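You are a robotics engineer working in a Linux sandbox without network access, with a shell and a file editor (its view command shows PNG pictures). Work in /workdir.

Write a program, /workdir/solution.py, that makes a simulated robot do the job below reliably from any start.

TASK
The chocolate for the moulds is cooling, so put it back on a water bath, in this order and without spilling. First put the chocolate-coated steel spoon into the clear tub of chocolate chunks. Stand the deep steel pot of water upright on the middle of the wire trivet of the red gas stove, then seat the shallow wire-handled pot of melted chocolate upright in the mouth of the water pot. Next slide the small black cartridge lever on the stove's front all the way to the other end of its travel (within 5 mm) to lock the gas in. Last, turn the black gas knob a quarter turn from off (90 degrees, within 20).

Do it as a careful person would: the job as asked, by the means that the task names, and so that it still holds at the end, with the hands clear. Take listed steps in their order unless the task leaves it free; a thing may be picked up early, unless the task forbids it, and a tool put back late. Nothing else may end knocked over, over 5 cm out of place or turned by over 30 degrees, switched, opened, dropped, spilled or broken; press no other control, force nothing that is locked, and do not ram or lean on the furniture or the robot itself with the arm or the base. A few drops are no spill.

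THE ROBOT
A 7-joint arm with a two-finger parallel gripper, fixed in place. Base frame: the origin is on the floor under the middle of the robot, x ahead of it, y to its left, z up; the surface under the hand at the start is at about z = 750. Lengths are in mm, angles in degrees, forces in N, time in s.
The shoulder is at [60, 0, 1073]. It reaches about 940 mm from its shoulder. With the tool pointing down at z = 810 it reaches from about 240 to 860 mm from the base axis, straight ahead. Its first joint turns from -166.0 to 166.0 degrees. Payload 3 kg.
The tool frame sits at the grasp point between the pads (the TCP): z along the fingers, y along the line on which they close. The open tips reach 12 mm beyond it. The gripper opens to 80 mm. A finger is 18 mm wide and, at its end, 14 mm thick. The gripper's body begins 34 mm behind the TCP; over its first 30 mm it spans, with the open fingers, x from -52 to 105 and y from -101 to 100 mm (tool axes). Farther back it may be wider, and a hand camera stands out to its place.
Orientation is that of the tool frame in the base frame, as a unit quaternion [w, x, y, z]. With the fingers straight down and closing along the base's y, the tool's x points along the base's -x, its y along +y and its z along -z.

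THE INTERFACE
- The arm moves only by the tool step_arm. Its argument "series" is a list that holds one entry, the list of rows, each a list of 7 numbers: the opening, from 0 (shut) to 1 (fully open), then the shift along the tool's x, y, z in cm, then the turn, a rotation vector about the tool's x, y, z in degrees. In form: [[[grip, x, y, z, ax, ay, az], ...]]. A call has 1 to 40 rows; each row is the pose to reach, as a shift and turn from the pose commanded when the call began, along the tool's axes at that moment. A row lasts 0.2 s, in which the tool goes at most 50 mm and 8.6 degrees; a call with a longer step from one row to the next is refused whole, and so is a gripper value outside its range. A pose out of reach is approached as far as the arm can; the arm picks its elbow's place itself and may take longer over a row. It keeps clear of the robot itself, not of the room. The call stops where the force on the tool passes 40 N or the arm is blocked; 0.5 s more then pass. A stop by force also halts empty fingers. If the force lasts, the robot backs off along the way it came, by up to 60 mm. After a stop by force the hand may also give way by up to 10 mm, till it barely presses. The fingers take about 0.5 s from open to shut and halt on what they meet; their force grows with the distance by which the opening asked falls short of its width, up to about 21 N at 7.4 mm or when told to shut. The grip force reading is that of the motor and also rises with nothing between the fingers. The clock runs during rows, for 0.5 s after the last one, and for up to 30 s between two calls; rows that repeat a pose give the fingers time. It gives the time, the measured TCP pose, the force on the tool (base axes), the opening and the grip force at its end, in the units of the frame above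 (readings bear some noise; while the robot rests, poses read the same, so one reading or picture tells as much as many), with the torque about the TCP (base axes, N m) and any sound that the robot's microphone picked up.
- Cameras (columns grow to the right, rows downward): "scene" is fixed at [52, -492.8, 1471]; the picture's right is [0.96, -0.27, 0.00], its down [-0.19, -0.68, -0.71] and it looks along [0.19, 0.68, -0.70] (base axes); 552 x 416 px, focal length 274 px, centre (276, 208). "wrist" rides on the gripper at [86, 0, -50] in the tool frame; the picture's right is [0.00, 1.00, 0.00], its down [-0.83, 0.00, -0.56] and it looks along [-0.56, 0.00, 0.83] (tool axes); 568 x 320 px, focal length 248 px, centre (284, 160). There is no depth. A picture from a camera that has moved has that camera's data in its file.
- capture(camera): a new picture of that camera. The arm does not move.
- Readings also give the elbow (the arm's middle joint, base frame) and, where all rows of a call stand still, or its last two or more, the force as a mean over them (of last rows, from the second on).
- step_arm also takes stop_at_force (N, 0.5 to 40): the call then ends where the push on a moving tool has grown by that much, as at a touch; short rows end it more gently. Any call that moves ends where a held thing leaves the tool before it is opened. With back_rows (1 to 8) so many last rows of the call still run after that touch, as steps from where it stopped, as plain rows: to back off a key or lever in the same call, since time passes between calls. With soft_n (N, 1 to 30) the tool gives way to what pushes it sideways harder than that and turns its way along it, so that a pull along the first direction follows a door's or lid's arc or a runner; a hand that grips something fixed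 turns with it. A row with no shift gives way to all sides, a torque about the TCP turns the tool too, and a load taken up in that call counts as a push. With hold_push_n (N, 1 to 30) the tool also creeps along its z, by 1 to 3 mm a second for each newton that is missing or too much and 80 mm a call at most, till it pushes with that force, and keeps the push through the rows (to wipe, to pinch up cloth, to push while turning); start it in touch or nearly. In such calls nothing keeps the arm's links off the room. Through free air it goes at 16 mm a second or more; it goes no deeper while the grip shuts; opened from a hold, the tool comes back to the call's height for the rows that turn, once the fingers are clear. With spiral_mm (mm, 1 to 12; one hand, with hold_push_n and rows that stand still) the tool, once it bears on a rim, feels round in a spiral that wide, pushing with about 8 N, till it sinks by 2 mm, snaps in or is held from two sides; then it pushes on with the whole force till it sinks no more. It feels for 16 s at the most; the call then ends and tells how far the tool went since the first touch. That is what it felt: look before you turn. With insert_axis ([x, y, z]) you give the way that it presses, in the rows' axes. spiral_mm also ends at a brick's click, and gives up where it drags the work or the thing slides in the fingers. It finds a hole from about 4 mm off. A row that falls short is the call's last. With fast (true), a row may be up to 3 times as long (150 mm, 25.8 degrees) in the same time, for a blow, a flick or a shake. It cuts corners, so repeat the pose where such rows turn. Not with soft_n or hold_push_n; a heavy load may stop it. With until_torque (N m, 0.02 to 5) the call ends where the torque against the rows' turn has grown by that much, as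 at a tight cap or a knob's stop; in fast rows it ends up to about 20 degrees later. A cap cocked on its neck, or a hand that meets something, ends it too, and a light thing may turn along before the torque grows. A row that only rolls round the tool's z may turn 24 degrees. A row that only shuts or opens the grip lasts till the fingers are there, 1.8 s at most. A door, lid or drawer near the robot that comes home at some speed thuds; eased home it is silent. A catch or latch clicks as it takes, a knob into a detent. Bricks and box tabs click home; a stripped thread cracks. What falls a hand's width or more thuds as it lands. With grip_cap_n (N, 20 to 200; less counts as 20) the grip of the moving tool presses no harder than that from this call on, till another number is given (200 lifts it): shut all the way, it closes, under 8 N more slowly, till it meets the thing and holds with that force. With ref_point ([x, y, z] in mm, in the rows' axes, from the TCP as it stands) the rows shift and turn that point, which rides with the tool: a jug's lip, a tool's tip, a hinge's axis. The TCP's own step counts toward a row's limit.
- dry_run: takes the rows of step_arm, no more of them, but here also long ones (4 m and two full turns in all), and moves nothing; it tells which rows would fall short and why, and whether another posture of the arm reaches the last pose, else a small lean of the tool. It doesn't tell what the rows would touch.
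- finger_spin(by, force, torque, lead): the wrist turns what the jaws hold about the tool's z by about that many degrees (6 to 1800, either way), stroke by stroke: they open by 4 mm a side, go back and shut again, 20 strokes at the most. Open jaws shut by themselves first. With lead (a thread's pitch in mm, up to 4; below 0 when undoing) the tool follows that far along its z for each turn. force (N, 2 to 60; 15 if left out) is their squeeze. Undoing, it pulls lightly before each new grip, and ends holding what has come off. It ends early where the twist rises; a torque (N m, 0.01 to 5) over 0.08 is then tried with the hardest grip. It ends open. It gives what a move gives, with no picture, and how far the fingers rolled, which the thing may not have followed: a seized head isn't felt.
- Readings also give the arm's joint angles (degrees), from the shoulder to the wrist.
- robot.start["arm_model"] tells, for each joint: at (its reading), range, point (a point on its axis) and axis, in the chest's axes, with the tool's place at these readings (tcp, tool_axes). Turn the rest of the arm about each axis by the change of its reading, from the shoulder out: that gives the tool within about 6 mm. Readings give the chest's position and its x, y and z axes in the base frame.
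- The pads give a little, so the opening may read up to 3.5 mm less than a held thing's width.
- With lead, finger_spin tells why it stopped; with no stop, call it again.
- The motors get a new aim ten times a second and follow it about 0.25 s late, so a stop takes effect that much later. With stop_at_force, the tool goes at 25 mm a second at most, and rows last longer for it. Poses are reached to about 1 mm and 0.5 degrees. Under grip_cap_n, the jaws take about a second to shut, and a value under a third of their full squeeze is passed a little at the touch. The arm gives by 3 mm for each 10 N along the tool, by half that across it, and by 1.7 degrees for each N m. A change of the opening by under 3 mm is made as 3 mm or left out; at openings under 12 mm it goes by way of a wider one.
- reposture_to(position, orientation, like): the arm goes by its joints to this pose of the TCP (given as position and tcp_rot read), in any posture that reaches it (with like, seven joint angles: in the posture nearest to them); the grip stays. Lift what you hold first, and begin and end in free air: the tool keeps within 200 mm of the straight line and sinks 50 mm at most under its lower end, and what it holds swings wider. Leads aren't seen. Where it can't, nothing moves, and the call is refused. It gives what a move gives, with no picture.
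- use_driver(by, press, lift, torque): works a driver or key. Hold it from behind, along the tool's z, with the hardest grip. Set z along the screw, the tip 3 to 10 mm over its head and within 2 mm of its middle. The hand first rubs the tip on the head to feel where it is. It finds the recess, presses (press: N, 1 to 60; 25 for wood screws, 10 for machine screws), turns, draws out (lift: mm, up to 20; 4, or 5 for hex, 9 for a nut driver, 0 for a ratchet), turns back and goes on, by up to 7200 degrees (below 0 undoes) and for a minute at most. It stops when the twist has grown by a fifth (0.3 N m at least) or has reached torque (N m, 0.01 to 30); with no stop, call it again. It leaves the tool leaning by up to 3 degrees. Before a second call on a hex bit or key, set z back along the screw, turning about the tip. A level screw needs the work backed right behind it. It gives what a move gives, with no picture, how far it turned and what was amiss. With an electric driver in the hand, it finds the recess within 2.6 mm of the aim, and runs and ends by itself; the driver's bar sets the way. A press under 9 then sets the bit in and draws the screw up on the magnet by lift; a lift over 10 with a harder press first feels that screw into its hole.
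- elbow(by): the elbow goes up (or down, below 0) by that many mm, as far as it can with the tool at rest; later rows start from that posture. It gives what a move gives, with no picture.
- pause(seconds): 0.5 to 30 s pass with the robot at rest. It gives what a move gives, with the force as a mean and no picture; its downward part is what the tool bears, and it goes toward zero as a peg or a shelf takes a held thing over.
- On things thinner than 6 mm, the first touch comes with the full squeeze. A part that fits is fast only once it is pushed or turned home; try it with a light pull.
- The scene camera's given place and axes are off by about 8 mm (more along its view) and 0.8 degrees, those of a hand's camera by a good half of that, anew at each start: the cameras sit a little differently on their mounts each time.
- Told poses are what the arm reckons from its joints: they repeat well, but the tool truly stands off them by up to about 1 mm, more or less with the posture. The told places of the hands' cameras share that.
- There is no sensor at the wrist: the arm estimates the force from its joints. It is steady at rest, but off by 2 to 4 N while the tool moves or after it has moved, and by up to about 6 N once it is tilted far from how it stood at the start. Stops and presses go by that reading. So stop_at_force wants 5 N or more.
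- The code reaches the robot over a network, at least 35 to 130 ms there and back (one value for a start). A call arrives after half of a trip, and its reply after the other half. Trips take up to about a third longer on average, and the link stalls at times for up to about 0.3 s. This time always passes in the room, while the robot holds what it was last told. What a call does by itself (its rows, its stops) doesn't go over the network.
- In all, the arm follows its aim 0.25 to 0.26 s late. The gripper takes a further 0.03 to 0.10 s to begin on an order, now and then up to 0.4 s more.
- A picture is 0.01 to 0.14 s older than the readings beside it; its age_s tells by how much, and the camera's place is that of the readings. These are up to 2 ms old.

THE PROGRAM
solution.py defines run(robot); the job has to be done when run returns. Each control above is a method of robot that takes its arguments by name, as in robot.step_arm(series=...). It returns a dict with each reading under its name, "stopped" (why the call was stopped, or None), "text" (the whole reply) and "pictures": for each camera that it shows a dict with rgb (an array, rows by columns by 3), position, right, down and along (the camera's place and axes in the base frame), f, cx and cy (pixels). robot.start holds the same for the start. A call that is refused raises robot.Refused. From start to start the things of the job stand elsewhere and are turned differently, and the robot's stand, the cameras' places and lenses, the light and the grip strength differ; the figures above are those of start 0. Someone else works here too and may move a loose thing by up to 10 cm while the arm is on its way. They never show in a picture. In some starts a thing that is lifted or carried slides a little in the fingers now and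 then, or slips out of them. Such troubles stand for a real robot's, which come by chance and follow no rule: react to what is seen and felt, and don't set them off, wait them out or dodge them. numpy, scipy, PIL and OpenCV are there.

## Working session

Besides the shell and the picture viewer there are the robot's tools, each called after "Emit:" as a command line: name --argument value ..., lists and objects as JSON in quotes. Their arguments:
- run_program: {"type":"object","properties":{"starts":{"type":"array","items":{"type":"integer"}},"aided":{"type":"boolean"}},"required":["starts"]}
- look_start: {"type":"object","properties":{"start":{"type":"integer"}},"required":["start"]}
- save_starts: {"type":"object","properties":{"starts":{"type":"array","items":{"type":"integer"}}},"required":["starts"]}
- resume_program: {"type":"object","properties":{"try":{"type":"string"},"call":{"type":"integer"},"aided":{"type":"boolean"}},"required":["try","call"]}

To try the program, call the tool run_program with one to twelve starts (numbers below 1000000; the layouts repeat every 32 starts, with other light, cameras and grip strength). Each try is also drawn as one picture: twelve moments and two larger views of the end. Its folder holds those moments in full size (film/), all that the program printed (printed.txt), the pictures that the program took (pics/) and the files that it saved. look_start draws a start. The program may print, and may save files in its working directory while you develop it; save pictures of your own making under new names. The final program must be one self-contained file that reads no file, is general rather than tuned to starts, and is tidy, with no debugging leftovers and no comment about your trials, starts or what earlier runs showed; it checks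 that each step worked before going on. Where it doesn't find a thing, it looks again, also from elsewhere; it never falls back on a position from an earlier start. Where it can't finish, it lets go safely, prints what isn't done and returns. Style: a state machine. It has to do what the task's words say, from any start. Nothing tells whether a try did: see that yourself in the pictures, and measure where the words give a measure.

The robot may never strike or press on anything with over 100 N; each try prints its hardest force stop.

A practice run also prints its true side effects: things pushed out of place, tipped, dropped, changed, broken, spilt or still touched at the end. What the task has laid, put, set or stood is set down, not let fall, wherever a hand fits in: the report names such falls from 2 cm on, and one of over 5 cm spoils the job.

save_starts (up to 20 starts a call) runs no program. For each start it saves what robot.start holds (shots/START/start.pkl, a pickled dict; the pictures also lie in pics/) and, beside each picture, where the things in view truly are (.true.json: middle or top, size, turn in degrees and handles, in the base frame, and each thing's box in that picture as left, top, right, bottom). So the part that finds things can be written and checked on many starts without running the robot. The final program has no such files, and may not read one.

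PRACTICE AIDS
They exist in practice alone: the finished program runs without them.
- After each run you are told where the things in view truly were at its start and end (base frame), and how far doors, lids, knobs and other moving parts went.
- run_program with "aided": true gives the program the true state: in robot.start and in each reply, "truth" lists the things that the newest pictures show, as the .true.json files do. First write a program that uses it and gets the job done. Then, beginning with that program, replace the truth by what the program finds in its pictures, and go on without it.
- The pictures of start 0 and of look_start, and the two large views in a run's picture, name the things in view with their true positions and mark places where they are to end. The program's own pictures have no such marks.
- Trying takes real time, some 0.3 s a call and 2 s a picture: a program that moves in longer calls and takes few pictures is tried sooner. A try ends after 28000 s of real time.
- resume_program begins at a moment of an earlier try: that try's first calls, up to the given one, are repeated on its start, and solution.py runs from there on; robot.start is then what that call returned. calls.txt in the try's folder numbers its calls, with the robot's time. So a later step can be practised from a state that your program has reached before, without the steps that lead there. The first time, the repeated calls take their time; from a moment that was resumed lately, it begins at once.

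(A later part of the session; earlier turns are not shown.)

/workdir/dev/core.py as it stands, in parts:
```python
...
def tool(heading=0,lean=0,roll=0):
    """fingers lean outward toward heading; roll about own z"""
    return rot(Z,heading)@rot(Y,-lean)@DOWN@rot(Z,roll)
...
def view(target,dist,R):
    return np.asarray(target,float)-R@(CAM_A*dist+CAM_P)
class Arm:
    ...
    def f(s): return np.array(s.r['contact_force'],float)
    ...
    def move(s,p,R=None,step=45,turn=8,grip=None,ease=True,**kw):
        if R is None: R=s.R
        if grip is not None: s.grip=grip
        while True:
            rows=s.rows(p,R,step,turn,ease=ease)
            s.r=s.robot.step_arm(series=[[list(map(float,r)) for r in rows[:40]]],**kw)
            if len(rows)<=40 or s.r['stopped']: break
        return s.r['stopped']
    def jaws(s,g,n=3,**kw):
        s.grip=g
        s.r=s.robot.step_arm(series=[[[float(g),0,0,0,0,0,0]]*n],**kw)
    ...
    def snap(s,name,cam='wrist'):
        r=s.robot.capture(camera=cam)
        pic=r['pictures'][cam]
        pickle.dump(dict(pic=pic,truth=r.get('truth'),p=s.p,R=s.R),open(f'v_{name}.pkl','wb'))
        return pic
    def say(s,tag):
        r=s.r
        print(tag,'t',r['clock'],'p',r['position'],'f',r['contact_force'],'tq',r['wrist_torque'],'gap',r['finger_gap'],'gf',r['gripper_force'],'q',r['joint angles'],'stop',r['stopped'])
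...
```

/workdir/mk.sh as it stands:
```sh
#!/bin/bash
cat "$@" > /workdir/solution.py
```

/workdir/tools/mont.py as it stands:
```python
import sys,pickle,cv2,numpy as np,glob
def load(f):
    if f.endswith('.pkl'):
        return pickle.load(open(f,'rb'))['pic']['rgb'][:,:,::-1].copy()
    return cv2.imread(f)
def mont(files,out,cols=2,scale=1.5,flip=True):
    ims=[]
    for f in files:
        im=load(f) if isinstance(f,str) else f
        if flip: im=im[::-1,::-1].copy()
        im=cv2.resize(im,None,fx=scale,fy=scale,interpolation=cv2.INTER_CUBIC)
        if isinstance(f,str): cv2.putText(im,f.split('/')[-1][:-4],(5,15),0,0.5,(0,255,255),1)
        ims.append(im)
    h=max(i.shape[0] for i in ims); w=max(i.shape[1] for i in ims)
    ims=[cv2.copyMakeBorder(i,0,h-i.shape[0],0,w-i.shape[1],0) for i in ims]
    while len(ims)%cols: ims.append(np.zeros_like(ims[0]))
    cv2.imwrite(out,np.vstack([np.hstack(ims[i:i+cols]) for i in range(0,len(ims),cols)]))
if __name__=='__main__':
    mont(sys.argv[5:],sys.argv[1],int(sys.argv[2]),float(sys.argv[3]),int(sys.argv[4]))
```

View /workdir/tmp/a.png

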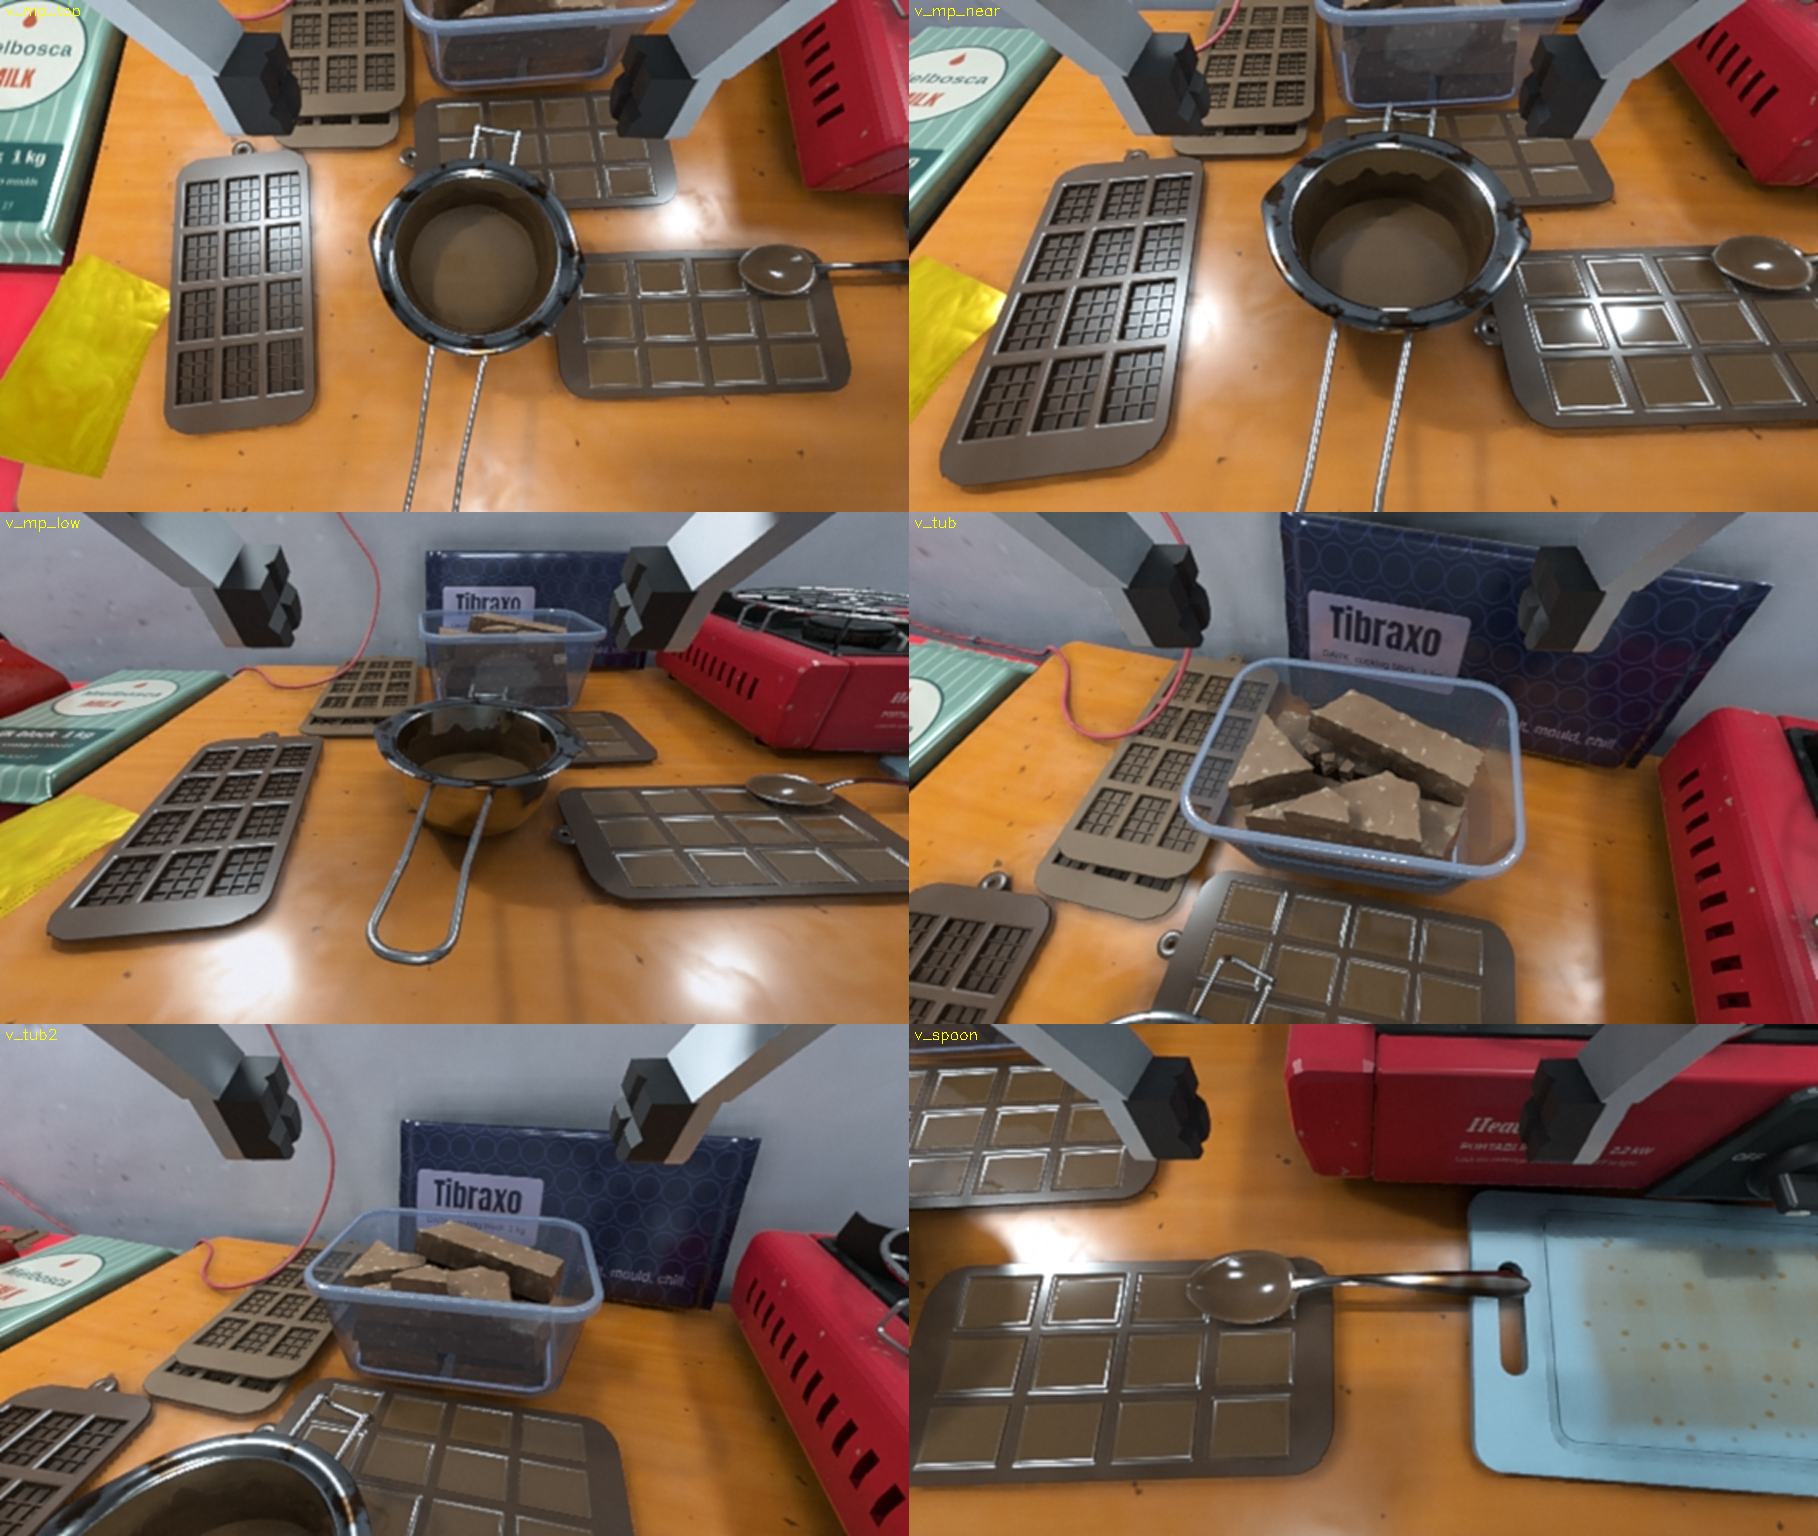

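View /workdir/tmp/b.png

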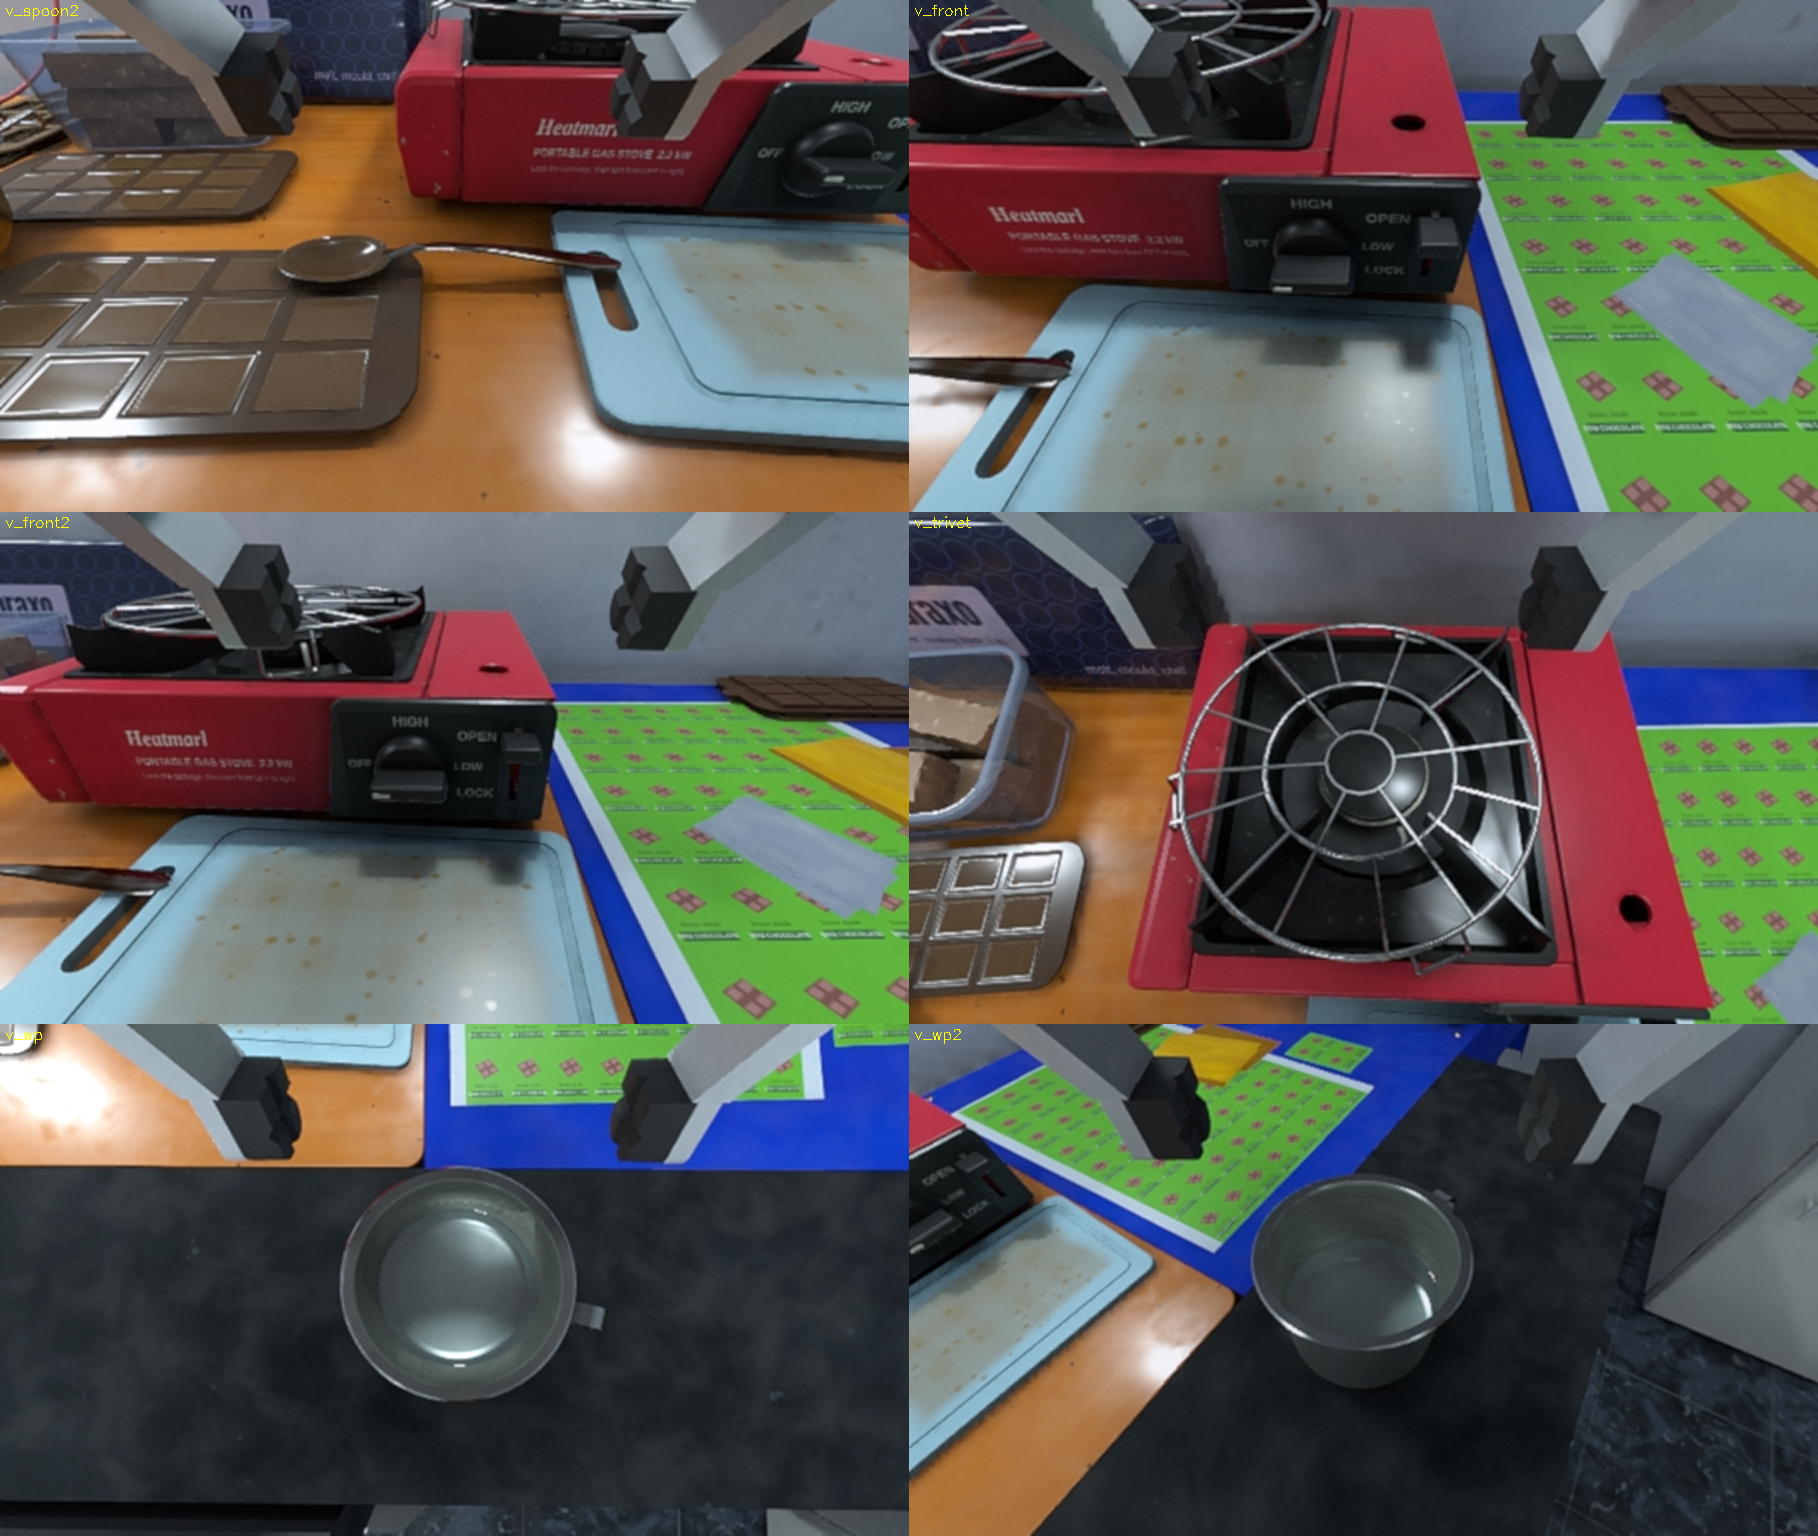

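```bash
cd /workdir && cat > dev/e2.py <<'E'
def run(robot):
    a=Arm(robot)
    def look(name,t,d,R):
        p=view(t,d,R); a.move(p,R); a.say(name); print('   want',p.round()); a.snap(name)
    # water pot from the side
    a.move([400,0,1000],tool(0,0))
    a.move([420,-60,950],tool(-90,0))
    look('wp_side',[353,-228,810],210,tool(-110,30))
    a.move([420,-200,1050],tool(-90,0))
    a.move([480,-260,950],tool(-170,0))
    look('wp_side2',[353,-246,810],210,tool(-190,30))
    a.move([480,-260,950],tool(-170,0))
    look('wp_side3',[353,-246,810],230,tool(-150,20))
    a.move([480,-260,1050],tool(-90,0))
    # knob from the side and from above
    a.move([600,-200,950],tool(0,0))
    look('k_top',[665,-135,800],190,tool(0,-34))
    a.move([600,-200,950],tool(0,0))
    look('k_front',[670,-135,800],150,tool(0,35))
    a.move([550,-200,950],tool(0,0))
    a.move([550,-250,900],tool(75,0))
    look('k_side',[665,-135,805],190,tool(75,35))
    a.move([550,-250,950],tool(75,0))
    a.move([550,150,950],tool(75,0))
    look('mp_side',[590,393,800],230,tool(80,35))
    a.move([450,0,1100],tool(0,0))
    # hand in front of the scene camera
    c=np.array([52,-492.8,1471]); al=np.array([0.1892,0.6849,-0.7036])
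    p=c+al*260+np.array([60,-10,-20])
    a.move([300,-300,1200],tool(-40,0))
    for nm,R in (('h1',tool(-105,0)),('h2',tool(-15,0)),('h3',tool(-105,-30))):
        a.move(p,R); a.say(nm); a.snap(nm,'scene')
    a.jaws(0); a.snap('h4','scene'); a.snap('h5'); a.say('shut')
    a.jaws(0.4); a.snap('h6')
E
./mk.sh dev/core.py dev/e2.py
```

```text
(no output)
```

Emit:
run_program --starts '[0]'

```text
start 0: the program ran to its end; ended at 72 s after 39 calls; force stops 0; side effects: none; picture: runs/005_start0/film.png
truly, at the start (base frame, mm): dessert spoon middle [628.0, 99.0, 764.0], turned -89.0 degrees; chocolate chunk tub middle [844.0, 346.0, 794.0], turned -84.0 degrees; steel water pot middle [349.0, -246.0, 797.0], turned 167.0 degrees; stove trivet top [806.0, 1.0, 865.0], turned -90.0 degrees; melting pot middle [588.0, 393.0, 784.0], turned -100.0 degrees; water bath top [353.0, -228.0, 790.0], turned -171.0 degrees; cartridge lever middle [669.0, -163.0, 818.0], slid to 0.0 (shut 0.0, open 34.0); gas knob middle [669.0, -107.0, 798.0], turned to 0.0 degrees (shut 0.0, open 170.0); filled mould middle [589.0, 225.0, 753.0], turned 2.0 degrees
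truly, at the end (base frame, mm): steel water pot middle [349.0, -246.0, 797.0], turned 167.0 degrees; water bath top [353.0, -228.0, 790.0], turned -171.0 degrees; cartridge lever middle [669.0, -163.0, 818.0], slid to 0.0 (shut 0.0, open 34.0); gas knob middle [669.0, -107.0, 798.0], turned to 0.0 degrees (shut 0.0, open 170.0)
truly, parts that move: cartridge lever slides from 0 (shut) to 34 (open) mm: 0 at the start, 0 to 0 on the way, 0 at the end; gas knob turns from 0 (shut) to 170 (open) degrees: 0 at the start, 0 to 0 on the way, 0 at the end; cartridge cover turns from 0 (shut) to 100 (open) degrees: -0 at the start, -0 to -0 on the way, -0 at the end
wp_side t 8.5 p [383.9, -144.3, 901.4] f [-0.3, 0.6, 0.0] tq [-0.17, -0.07, 0.15] gap 80.0 gf 0.1 q [-66.3, -18.6, 54.8, 162.1, -26.0, 35.1, 118.5] stop None
   want [ 384. -144.  901.]
wp_side2 t 17.1 p [441.8, -261.3, 900.2] f [-0.2, -0.1, -0.2] tq [0.08, -0.01, -0.04] gap 80.0 gf 0.1 q [-137.4, -72.3, 94.6, 118.5, 49.4, 92.0, 118.8] stop None
   want [ 441. -262.  901.]
wp_side3 t 21.2 p [429.5, -201.7, 926.8] f [-0.6, -0.2, 0.7] tq [0.03, -0.12, 0.1] gap 80.0 gf 0.1 q [-112.6, -74.2, 86.7, 138.7, 57.0, 77.0, 82.9] stop None
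   want [ 430. -202.  927.]
k_top t 30.6 p [707.8, -135.2, 900.3] f [-1.5, -0.9, -0.5] tq [0.13, -0.15, 0.05] gap 80.0 gf 0.1 q [-163.6, -74.3, 115.1, 48.5, 45.6, 112.8, -28.9] stop None
   want [ 708. -135.  900.]
k_front t 34.6 p [628.6, -136.2, 861.6] f [1.9, -0.5, 0.7] tq [-0.01, 0.11, 0.04] gap 80.0 gf 0.1 q [-123.7, -51.5, 112.3, 128.8, 114.6, 40.4, -90.3] stop None
   want [ 629. -135.  862.]
k_side t 42.2 p [645.0, -211.0, 880.8] f [-0.6, 0.2, -0.9] tq [0.04, -0.05, -0.21] gap 80.0 gf 0.1 q [-161.8, -50.5, 121.5, 100.4, 74.1, 85.6, -141.8] stop None
   want [ 645. -211.  881.]
mp_side t 49.6 p [569.6, 278.9, 890.3] f [0.5, -0.2, 0.0] tq [0.02, 0.04, -0.16] gap 80.0 gf 0.0 q [-87.6, -50.9, 104.8, 126.3, 99.3, 69.5, -117.4] stop None
   want [570. 279. 890.]
h1 t 60.1 p [161.4, -324.2, 1268.7] f [1.3, -0.3, -0.2] tq [-0.05, 0.11, -0.06] gap 80.0 gf 0.1 q [-131.0, -50.5, 33.5, 122.7, 25.6, 101.7, 2.6] stop None
h2 t 64.3 p [161.4, -324.7, 1268.1] f [-1.3, 0.6, 0.1] tq [-0.18, -0.13, 0.0] gap 80.0 gf 0.1 q [-105.4, -41.4, 20.8, 124.2, 13.4, 95.2, -73.1] stop None
h3 t 68.8 p [160.9, -324.9, 1267.6] f [0.0, -0.6, -1.0] tq [0.05, -0.02, -0.16] gap 80.0 gf 0.1 q [-132.0, -27.1, 37.9, 107.8, 21.5, 123.5, 10.2] stop None
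shut t 70.5 p [160.9, -324.8, 1267.6] f [-0.1, -0.6, -1.0] tq [-0.01, 0.0, -0.18] gap 0.0 gf 14.7 q [-132.0, -27.2, 37.8, 107.8, 21.6, 123.5, 10.6] stop None
```

```bash
cd /workdir && D=runs/005_start0; python3 tools/mont.py tmp/a.png 2 1.6 1 $D/v_wp_side.pkl $D/v_wp_side2.pkl $D/v_k_top.pkl $D/v_k_front.pkl $D/v_k_side.pkl $D/v_mp_side.pkl; python3 tools/mont.py tmp/b.png 2 1.5 0 $D/v_h1.pkl $D/v_h2.pkl $D/v_h3.pkl $D/v_h5.pkl
```

```text
(no output)
```

View /workdir/tmp/a.png

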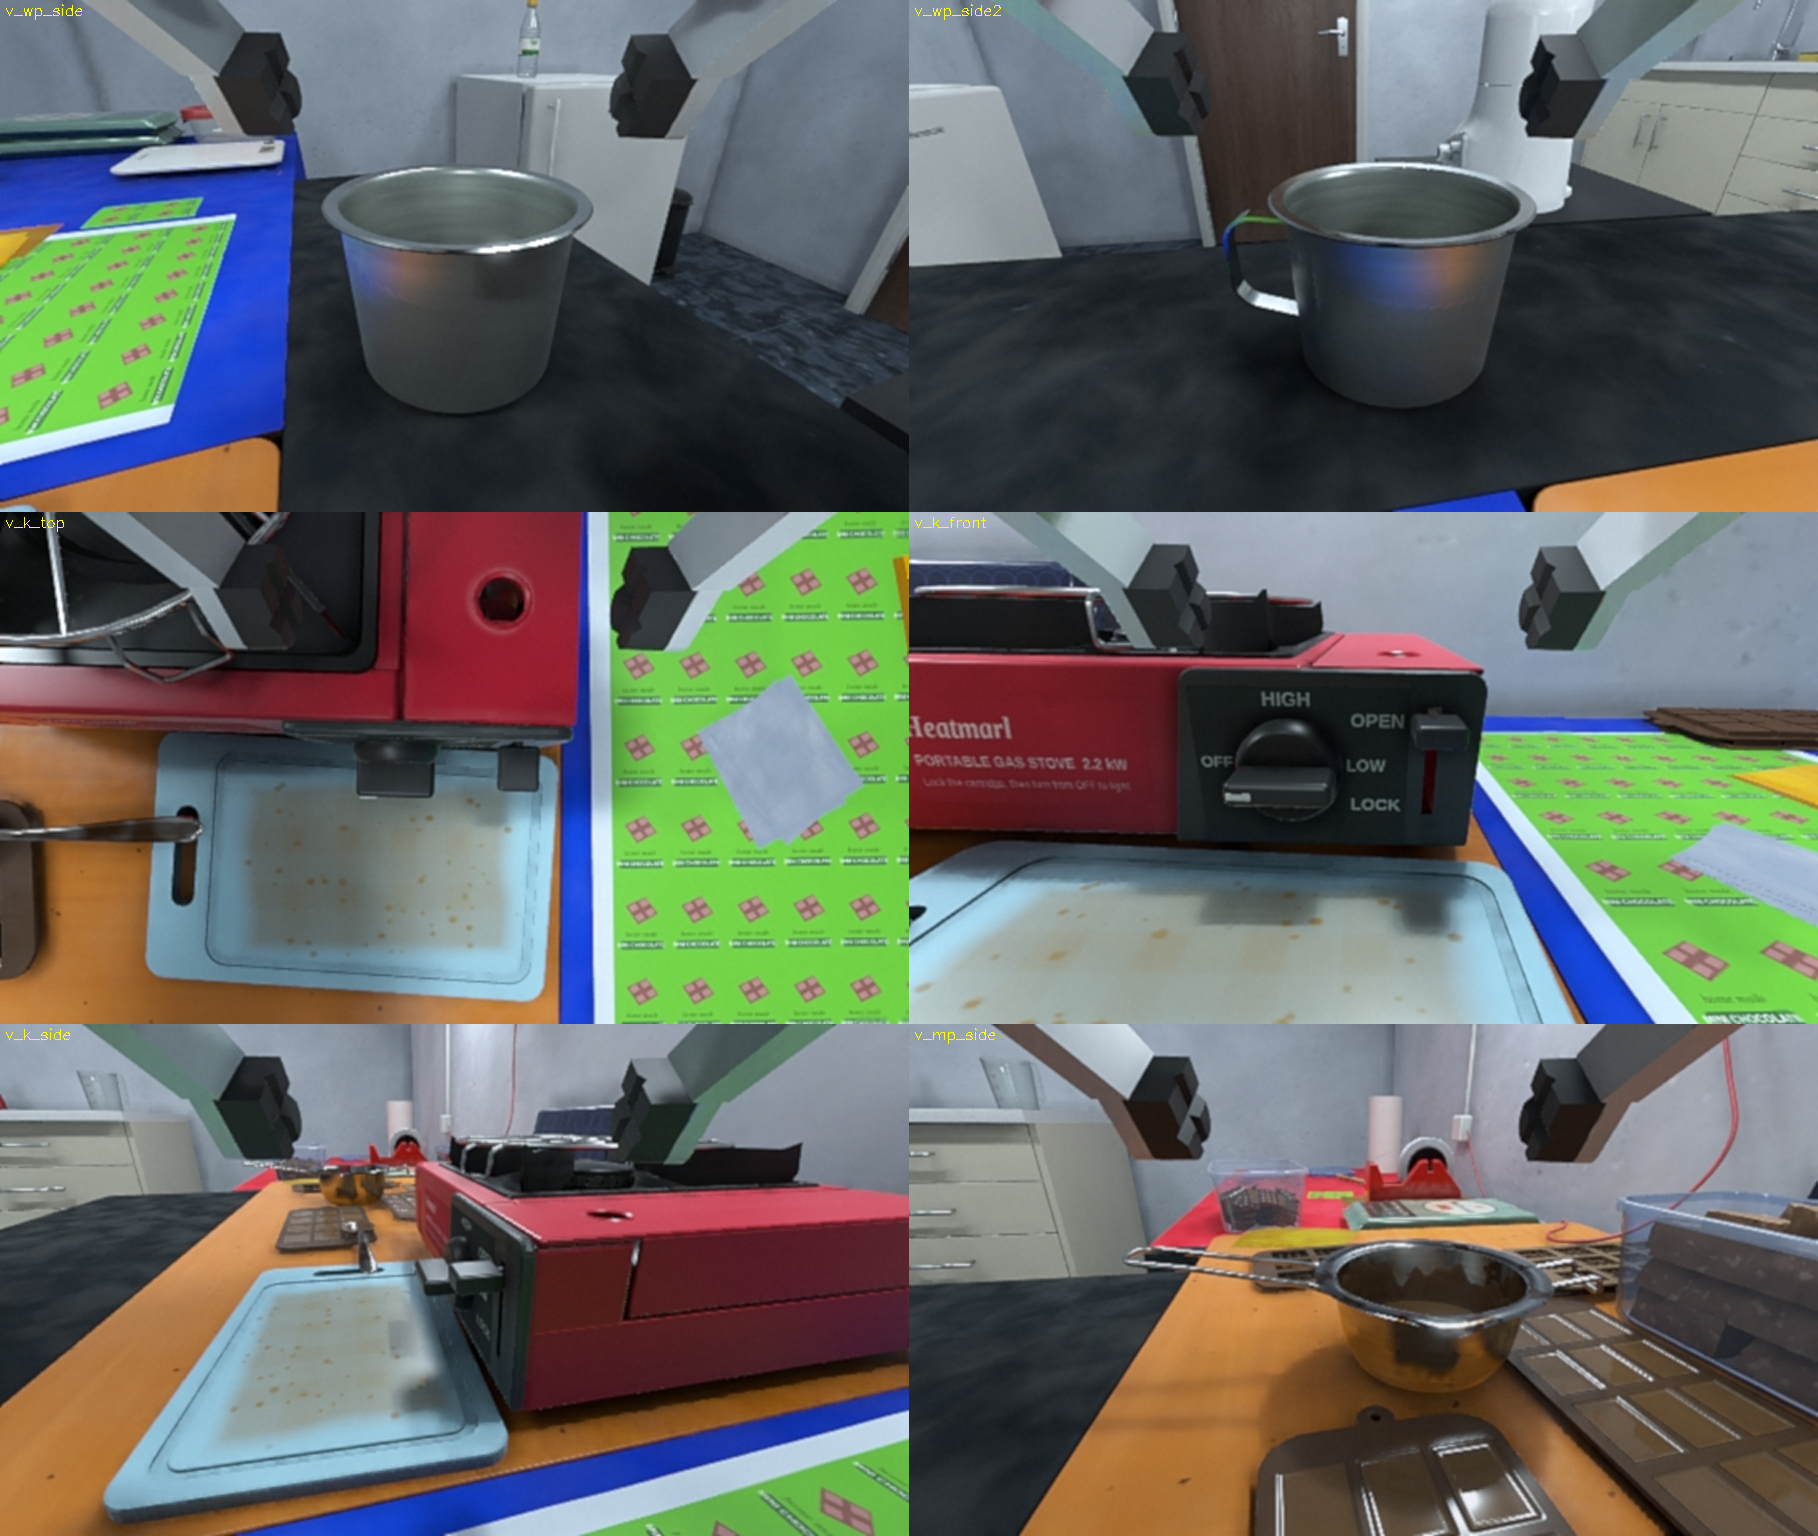

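View /workdir/tmp/b.png

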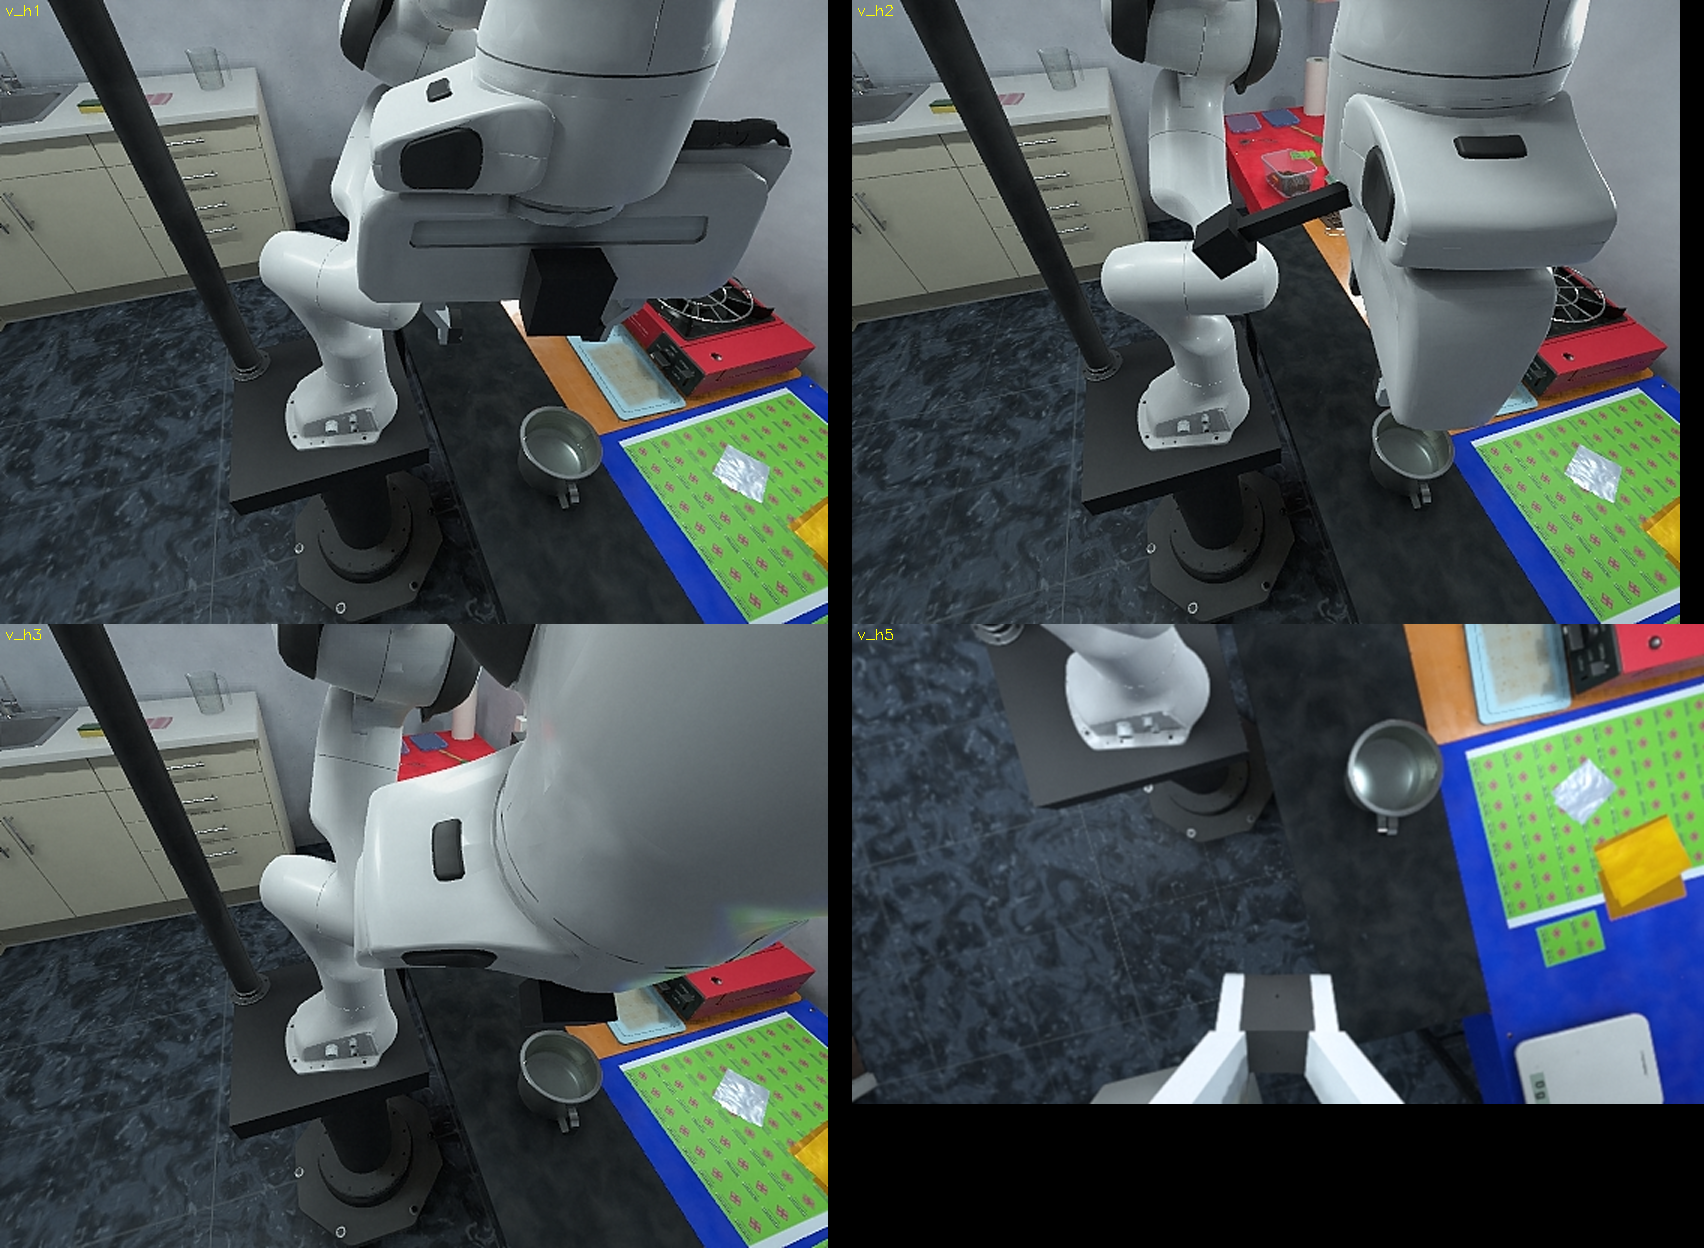

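```bash
cd /workdir && cat > tools/geo.py <<'E'
import pickle,numpy as np,cv2,json
def L(f):
    if f.endswith('.png'):
        d=json.load(open(f[:-4]+'.json')); d={k:(np.array(v) if isinstance(v,list) else v) for k,v in d.items()}
        d['rgb']=cv2.imread(f)[:,:,::-1].copy(); return d
    return pickle.load(open(f,'rb'))['pic']
def proj(p,P):
    d=np.asarray(P,float)-p['position']; z=d@p['along']
    return np.stack([p['cx']+p['f']*(d@p['right'])/z,p['cy']+p['f']*(d@p['down'])/z],-1)
def ray(p,u,v): return p['along']+(u-p['cx'])/p['f']*p['right']+(v-p['cy'])/p['f']*p['down']
def ortho(p,o,eu,ev,w,h,res,grid=10):
    """picture on plane o+u*eu+v*ev, u in [-w,w] to the right, v in [-h,h] upward"""
    u=np.arange(-w,w,res); v=np.arange(h,-h,-res)
    U,V=np.meshgrid(u,v)
    P=np.asarray(o,float)+U[...,None]*np.asarray(eu,float)+V[...,None]*np.asarray(ev,float)
    q=(proj(p,P)-0.5).astype(np.float32)
    im=cv2.remap(p['rgb'][:,:,::-1].copy(),q[...,0],q[...,1],cv2.INTER_CUBIC)
    if grid:
        for a in np.arange(-(w//grid)*grid,w,grid):
            for b in np.arange(-(h//grid)*grid,h,grid):
                c=(0,0,255) if (a==0 or b==0) else ((255,255,0) if a%50==0 or b%50==0 else (0,255,0))
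                cv2.circle(im,(int(round((a+w)/res)),int(round((h-b)/res))),1,c,-1)
    return im
E
python3 - <<'E'
import sys; sys.path.insert(0,'tools')
from geo import *; from mont import mont
A='runs/004_start0/v_';B='runs/005_start0/v_'
g=lambda im:np.clip(255*(im/255.)**0.6,0,255).astype(np.uint8)
ims=[g(ortho(L(B+'k_top.pkl'),[670,-135,802],[0,-1,0],[1,0,0],60,40,0.2)),
g(ortho(L(B+'k_top.pkl'),[670,-135,822],[0,-1,0],[1,0,0],60,40,0.2)),
g(ortho(L(B+'k_front.pkl'),[678,-135,798],[0,-1,0],[0,0,1],60,40,0.2)),
g(ortho(L(B+'k_front.pkl'),[651,-135,798],[0,-1,0],[0,0,1],60,40,0.2)),
g(ortho(L(B+'k_side.pkl'),[670,-170,798],[1,0,0],[0,0,1],60,40,0.2)),
g(ortho(L(B+'k_front.pkl'),[660,-135,798],[0,-1,0],[0,0,1],60,40,0.2)),
]
mont(ims,'tmp/a.png',3,1,0)
h=np.radians(167+90)
ims=[g(ortho(L(A+'wp.pkl'),[353,-228,844],[0,-1,0],[1,0,0],100,70,0.3)),
g(ortho(L(B+'wp_side2.pkl'),[353,-228,800],[-np.cos(h),-np.sin(h),0],[0,0,1],100,70,0.3)),
g(ortho(L(A+'mp_top.pkl'),[625,387,808],[0,-1,0],[1,0,0],100,100,0.3)),
g(ortho(L(B+'mp_side.pkl'),[575,396,800],[0.985,-0.174,0],[0,0,1],150,70,0.3)),
]
mont(ims,'tmp/b.png',2,1,0)
E
```

```text
(no output)
```

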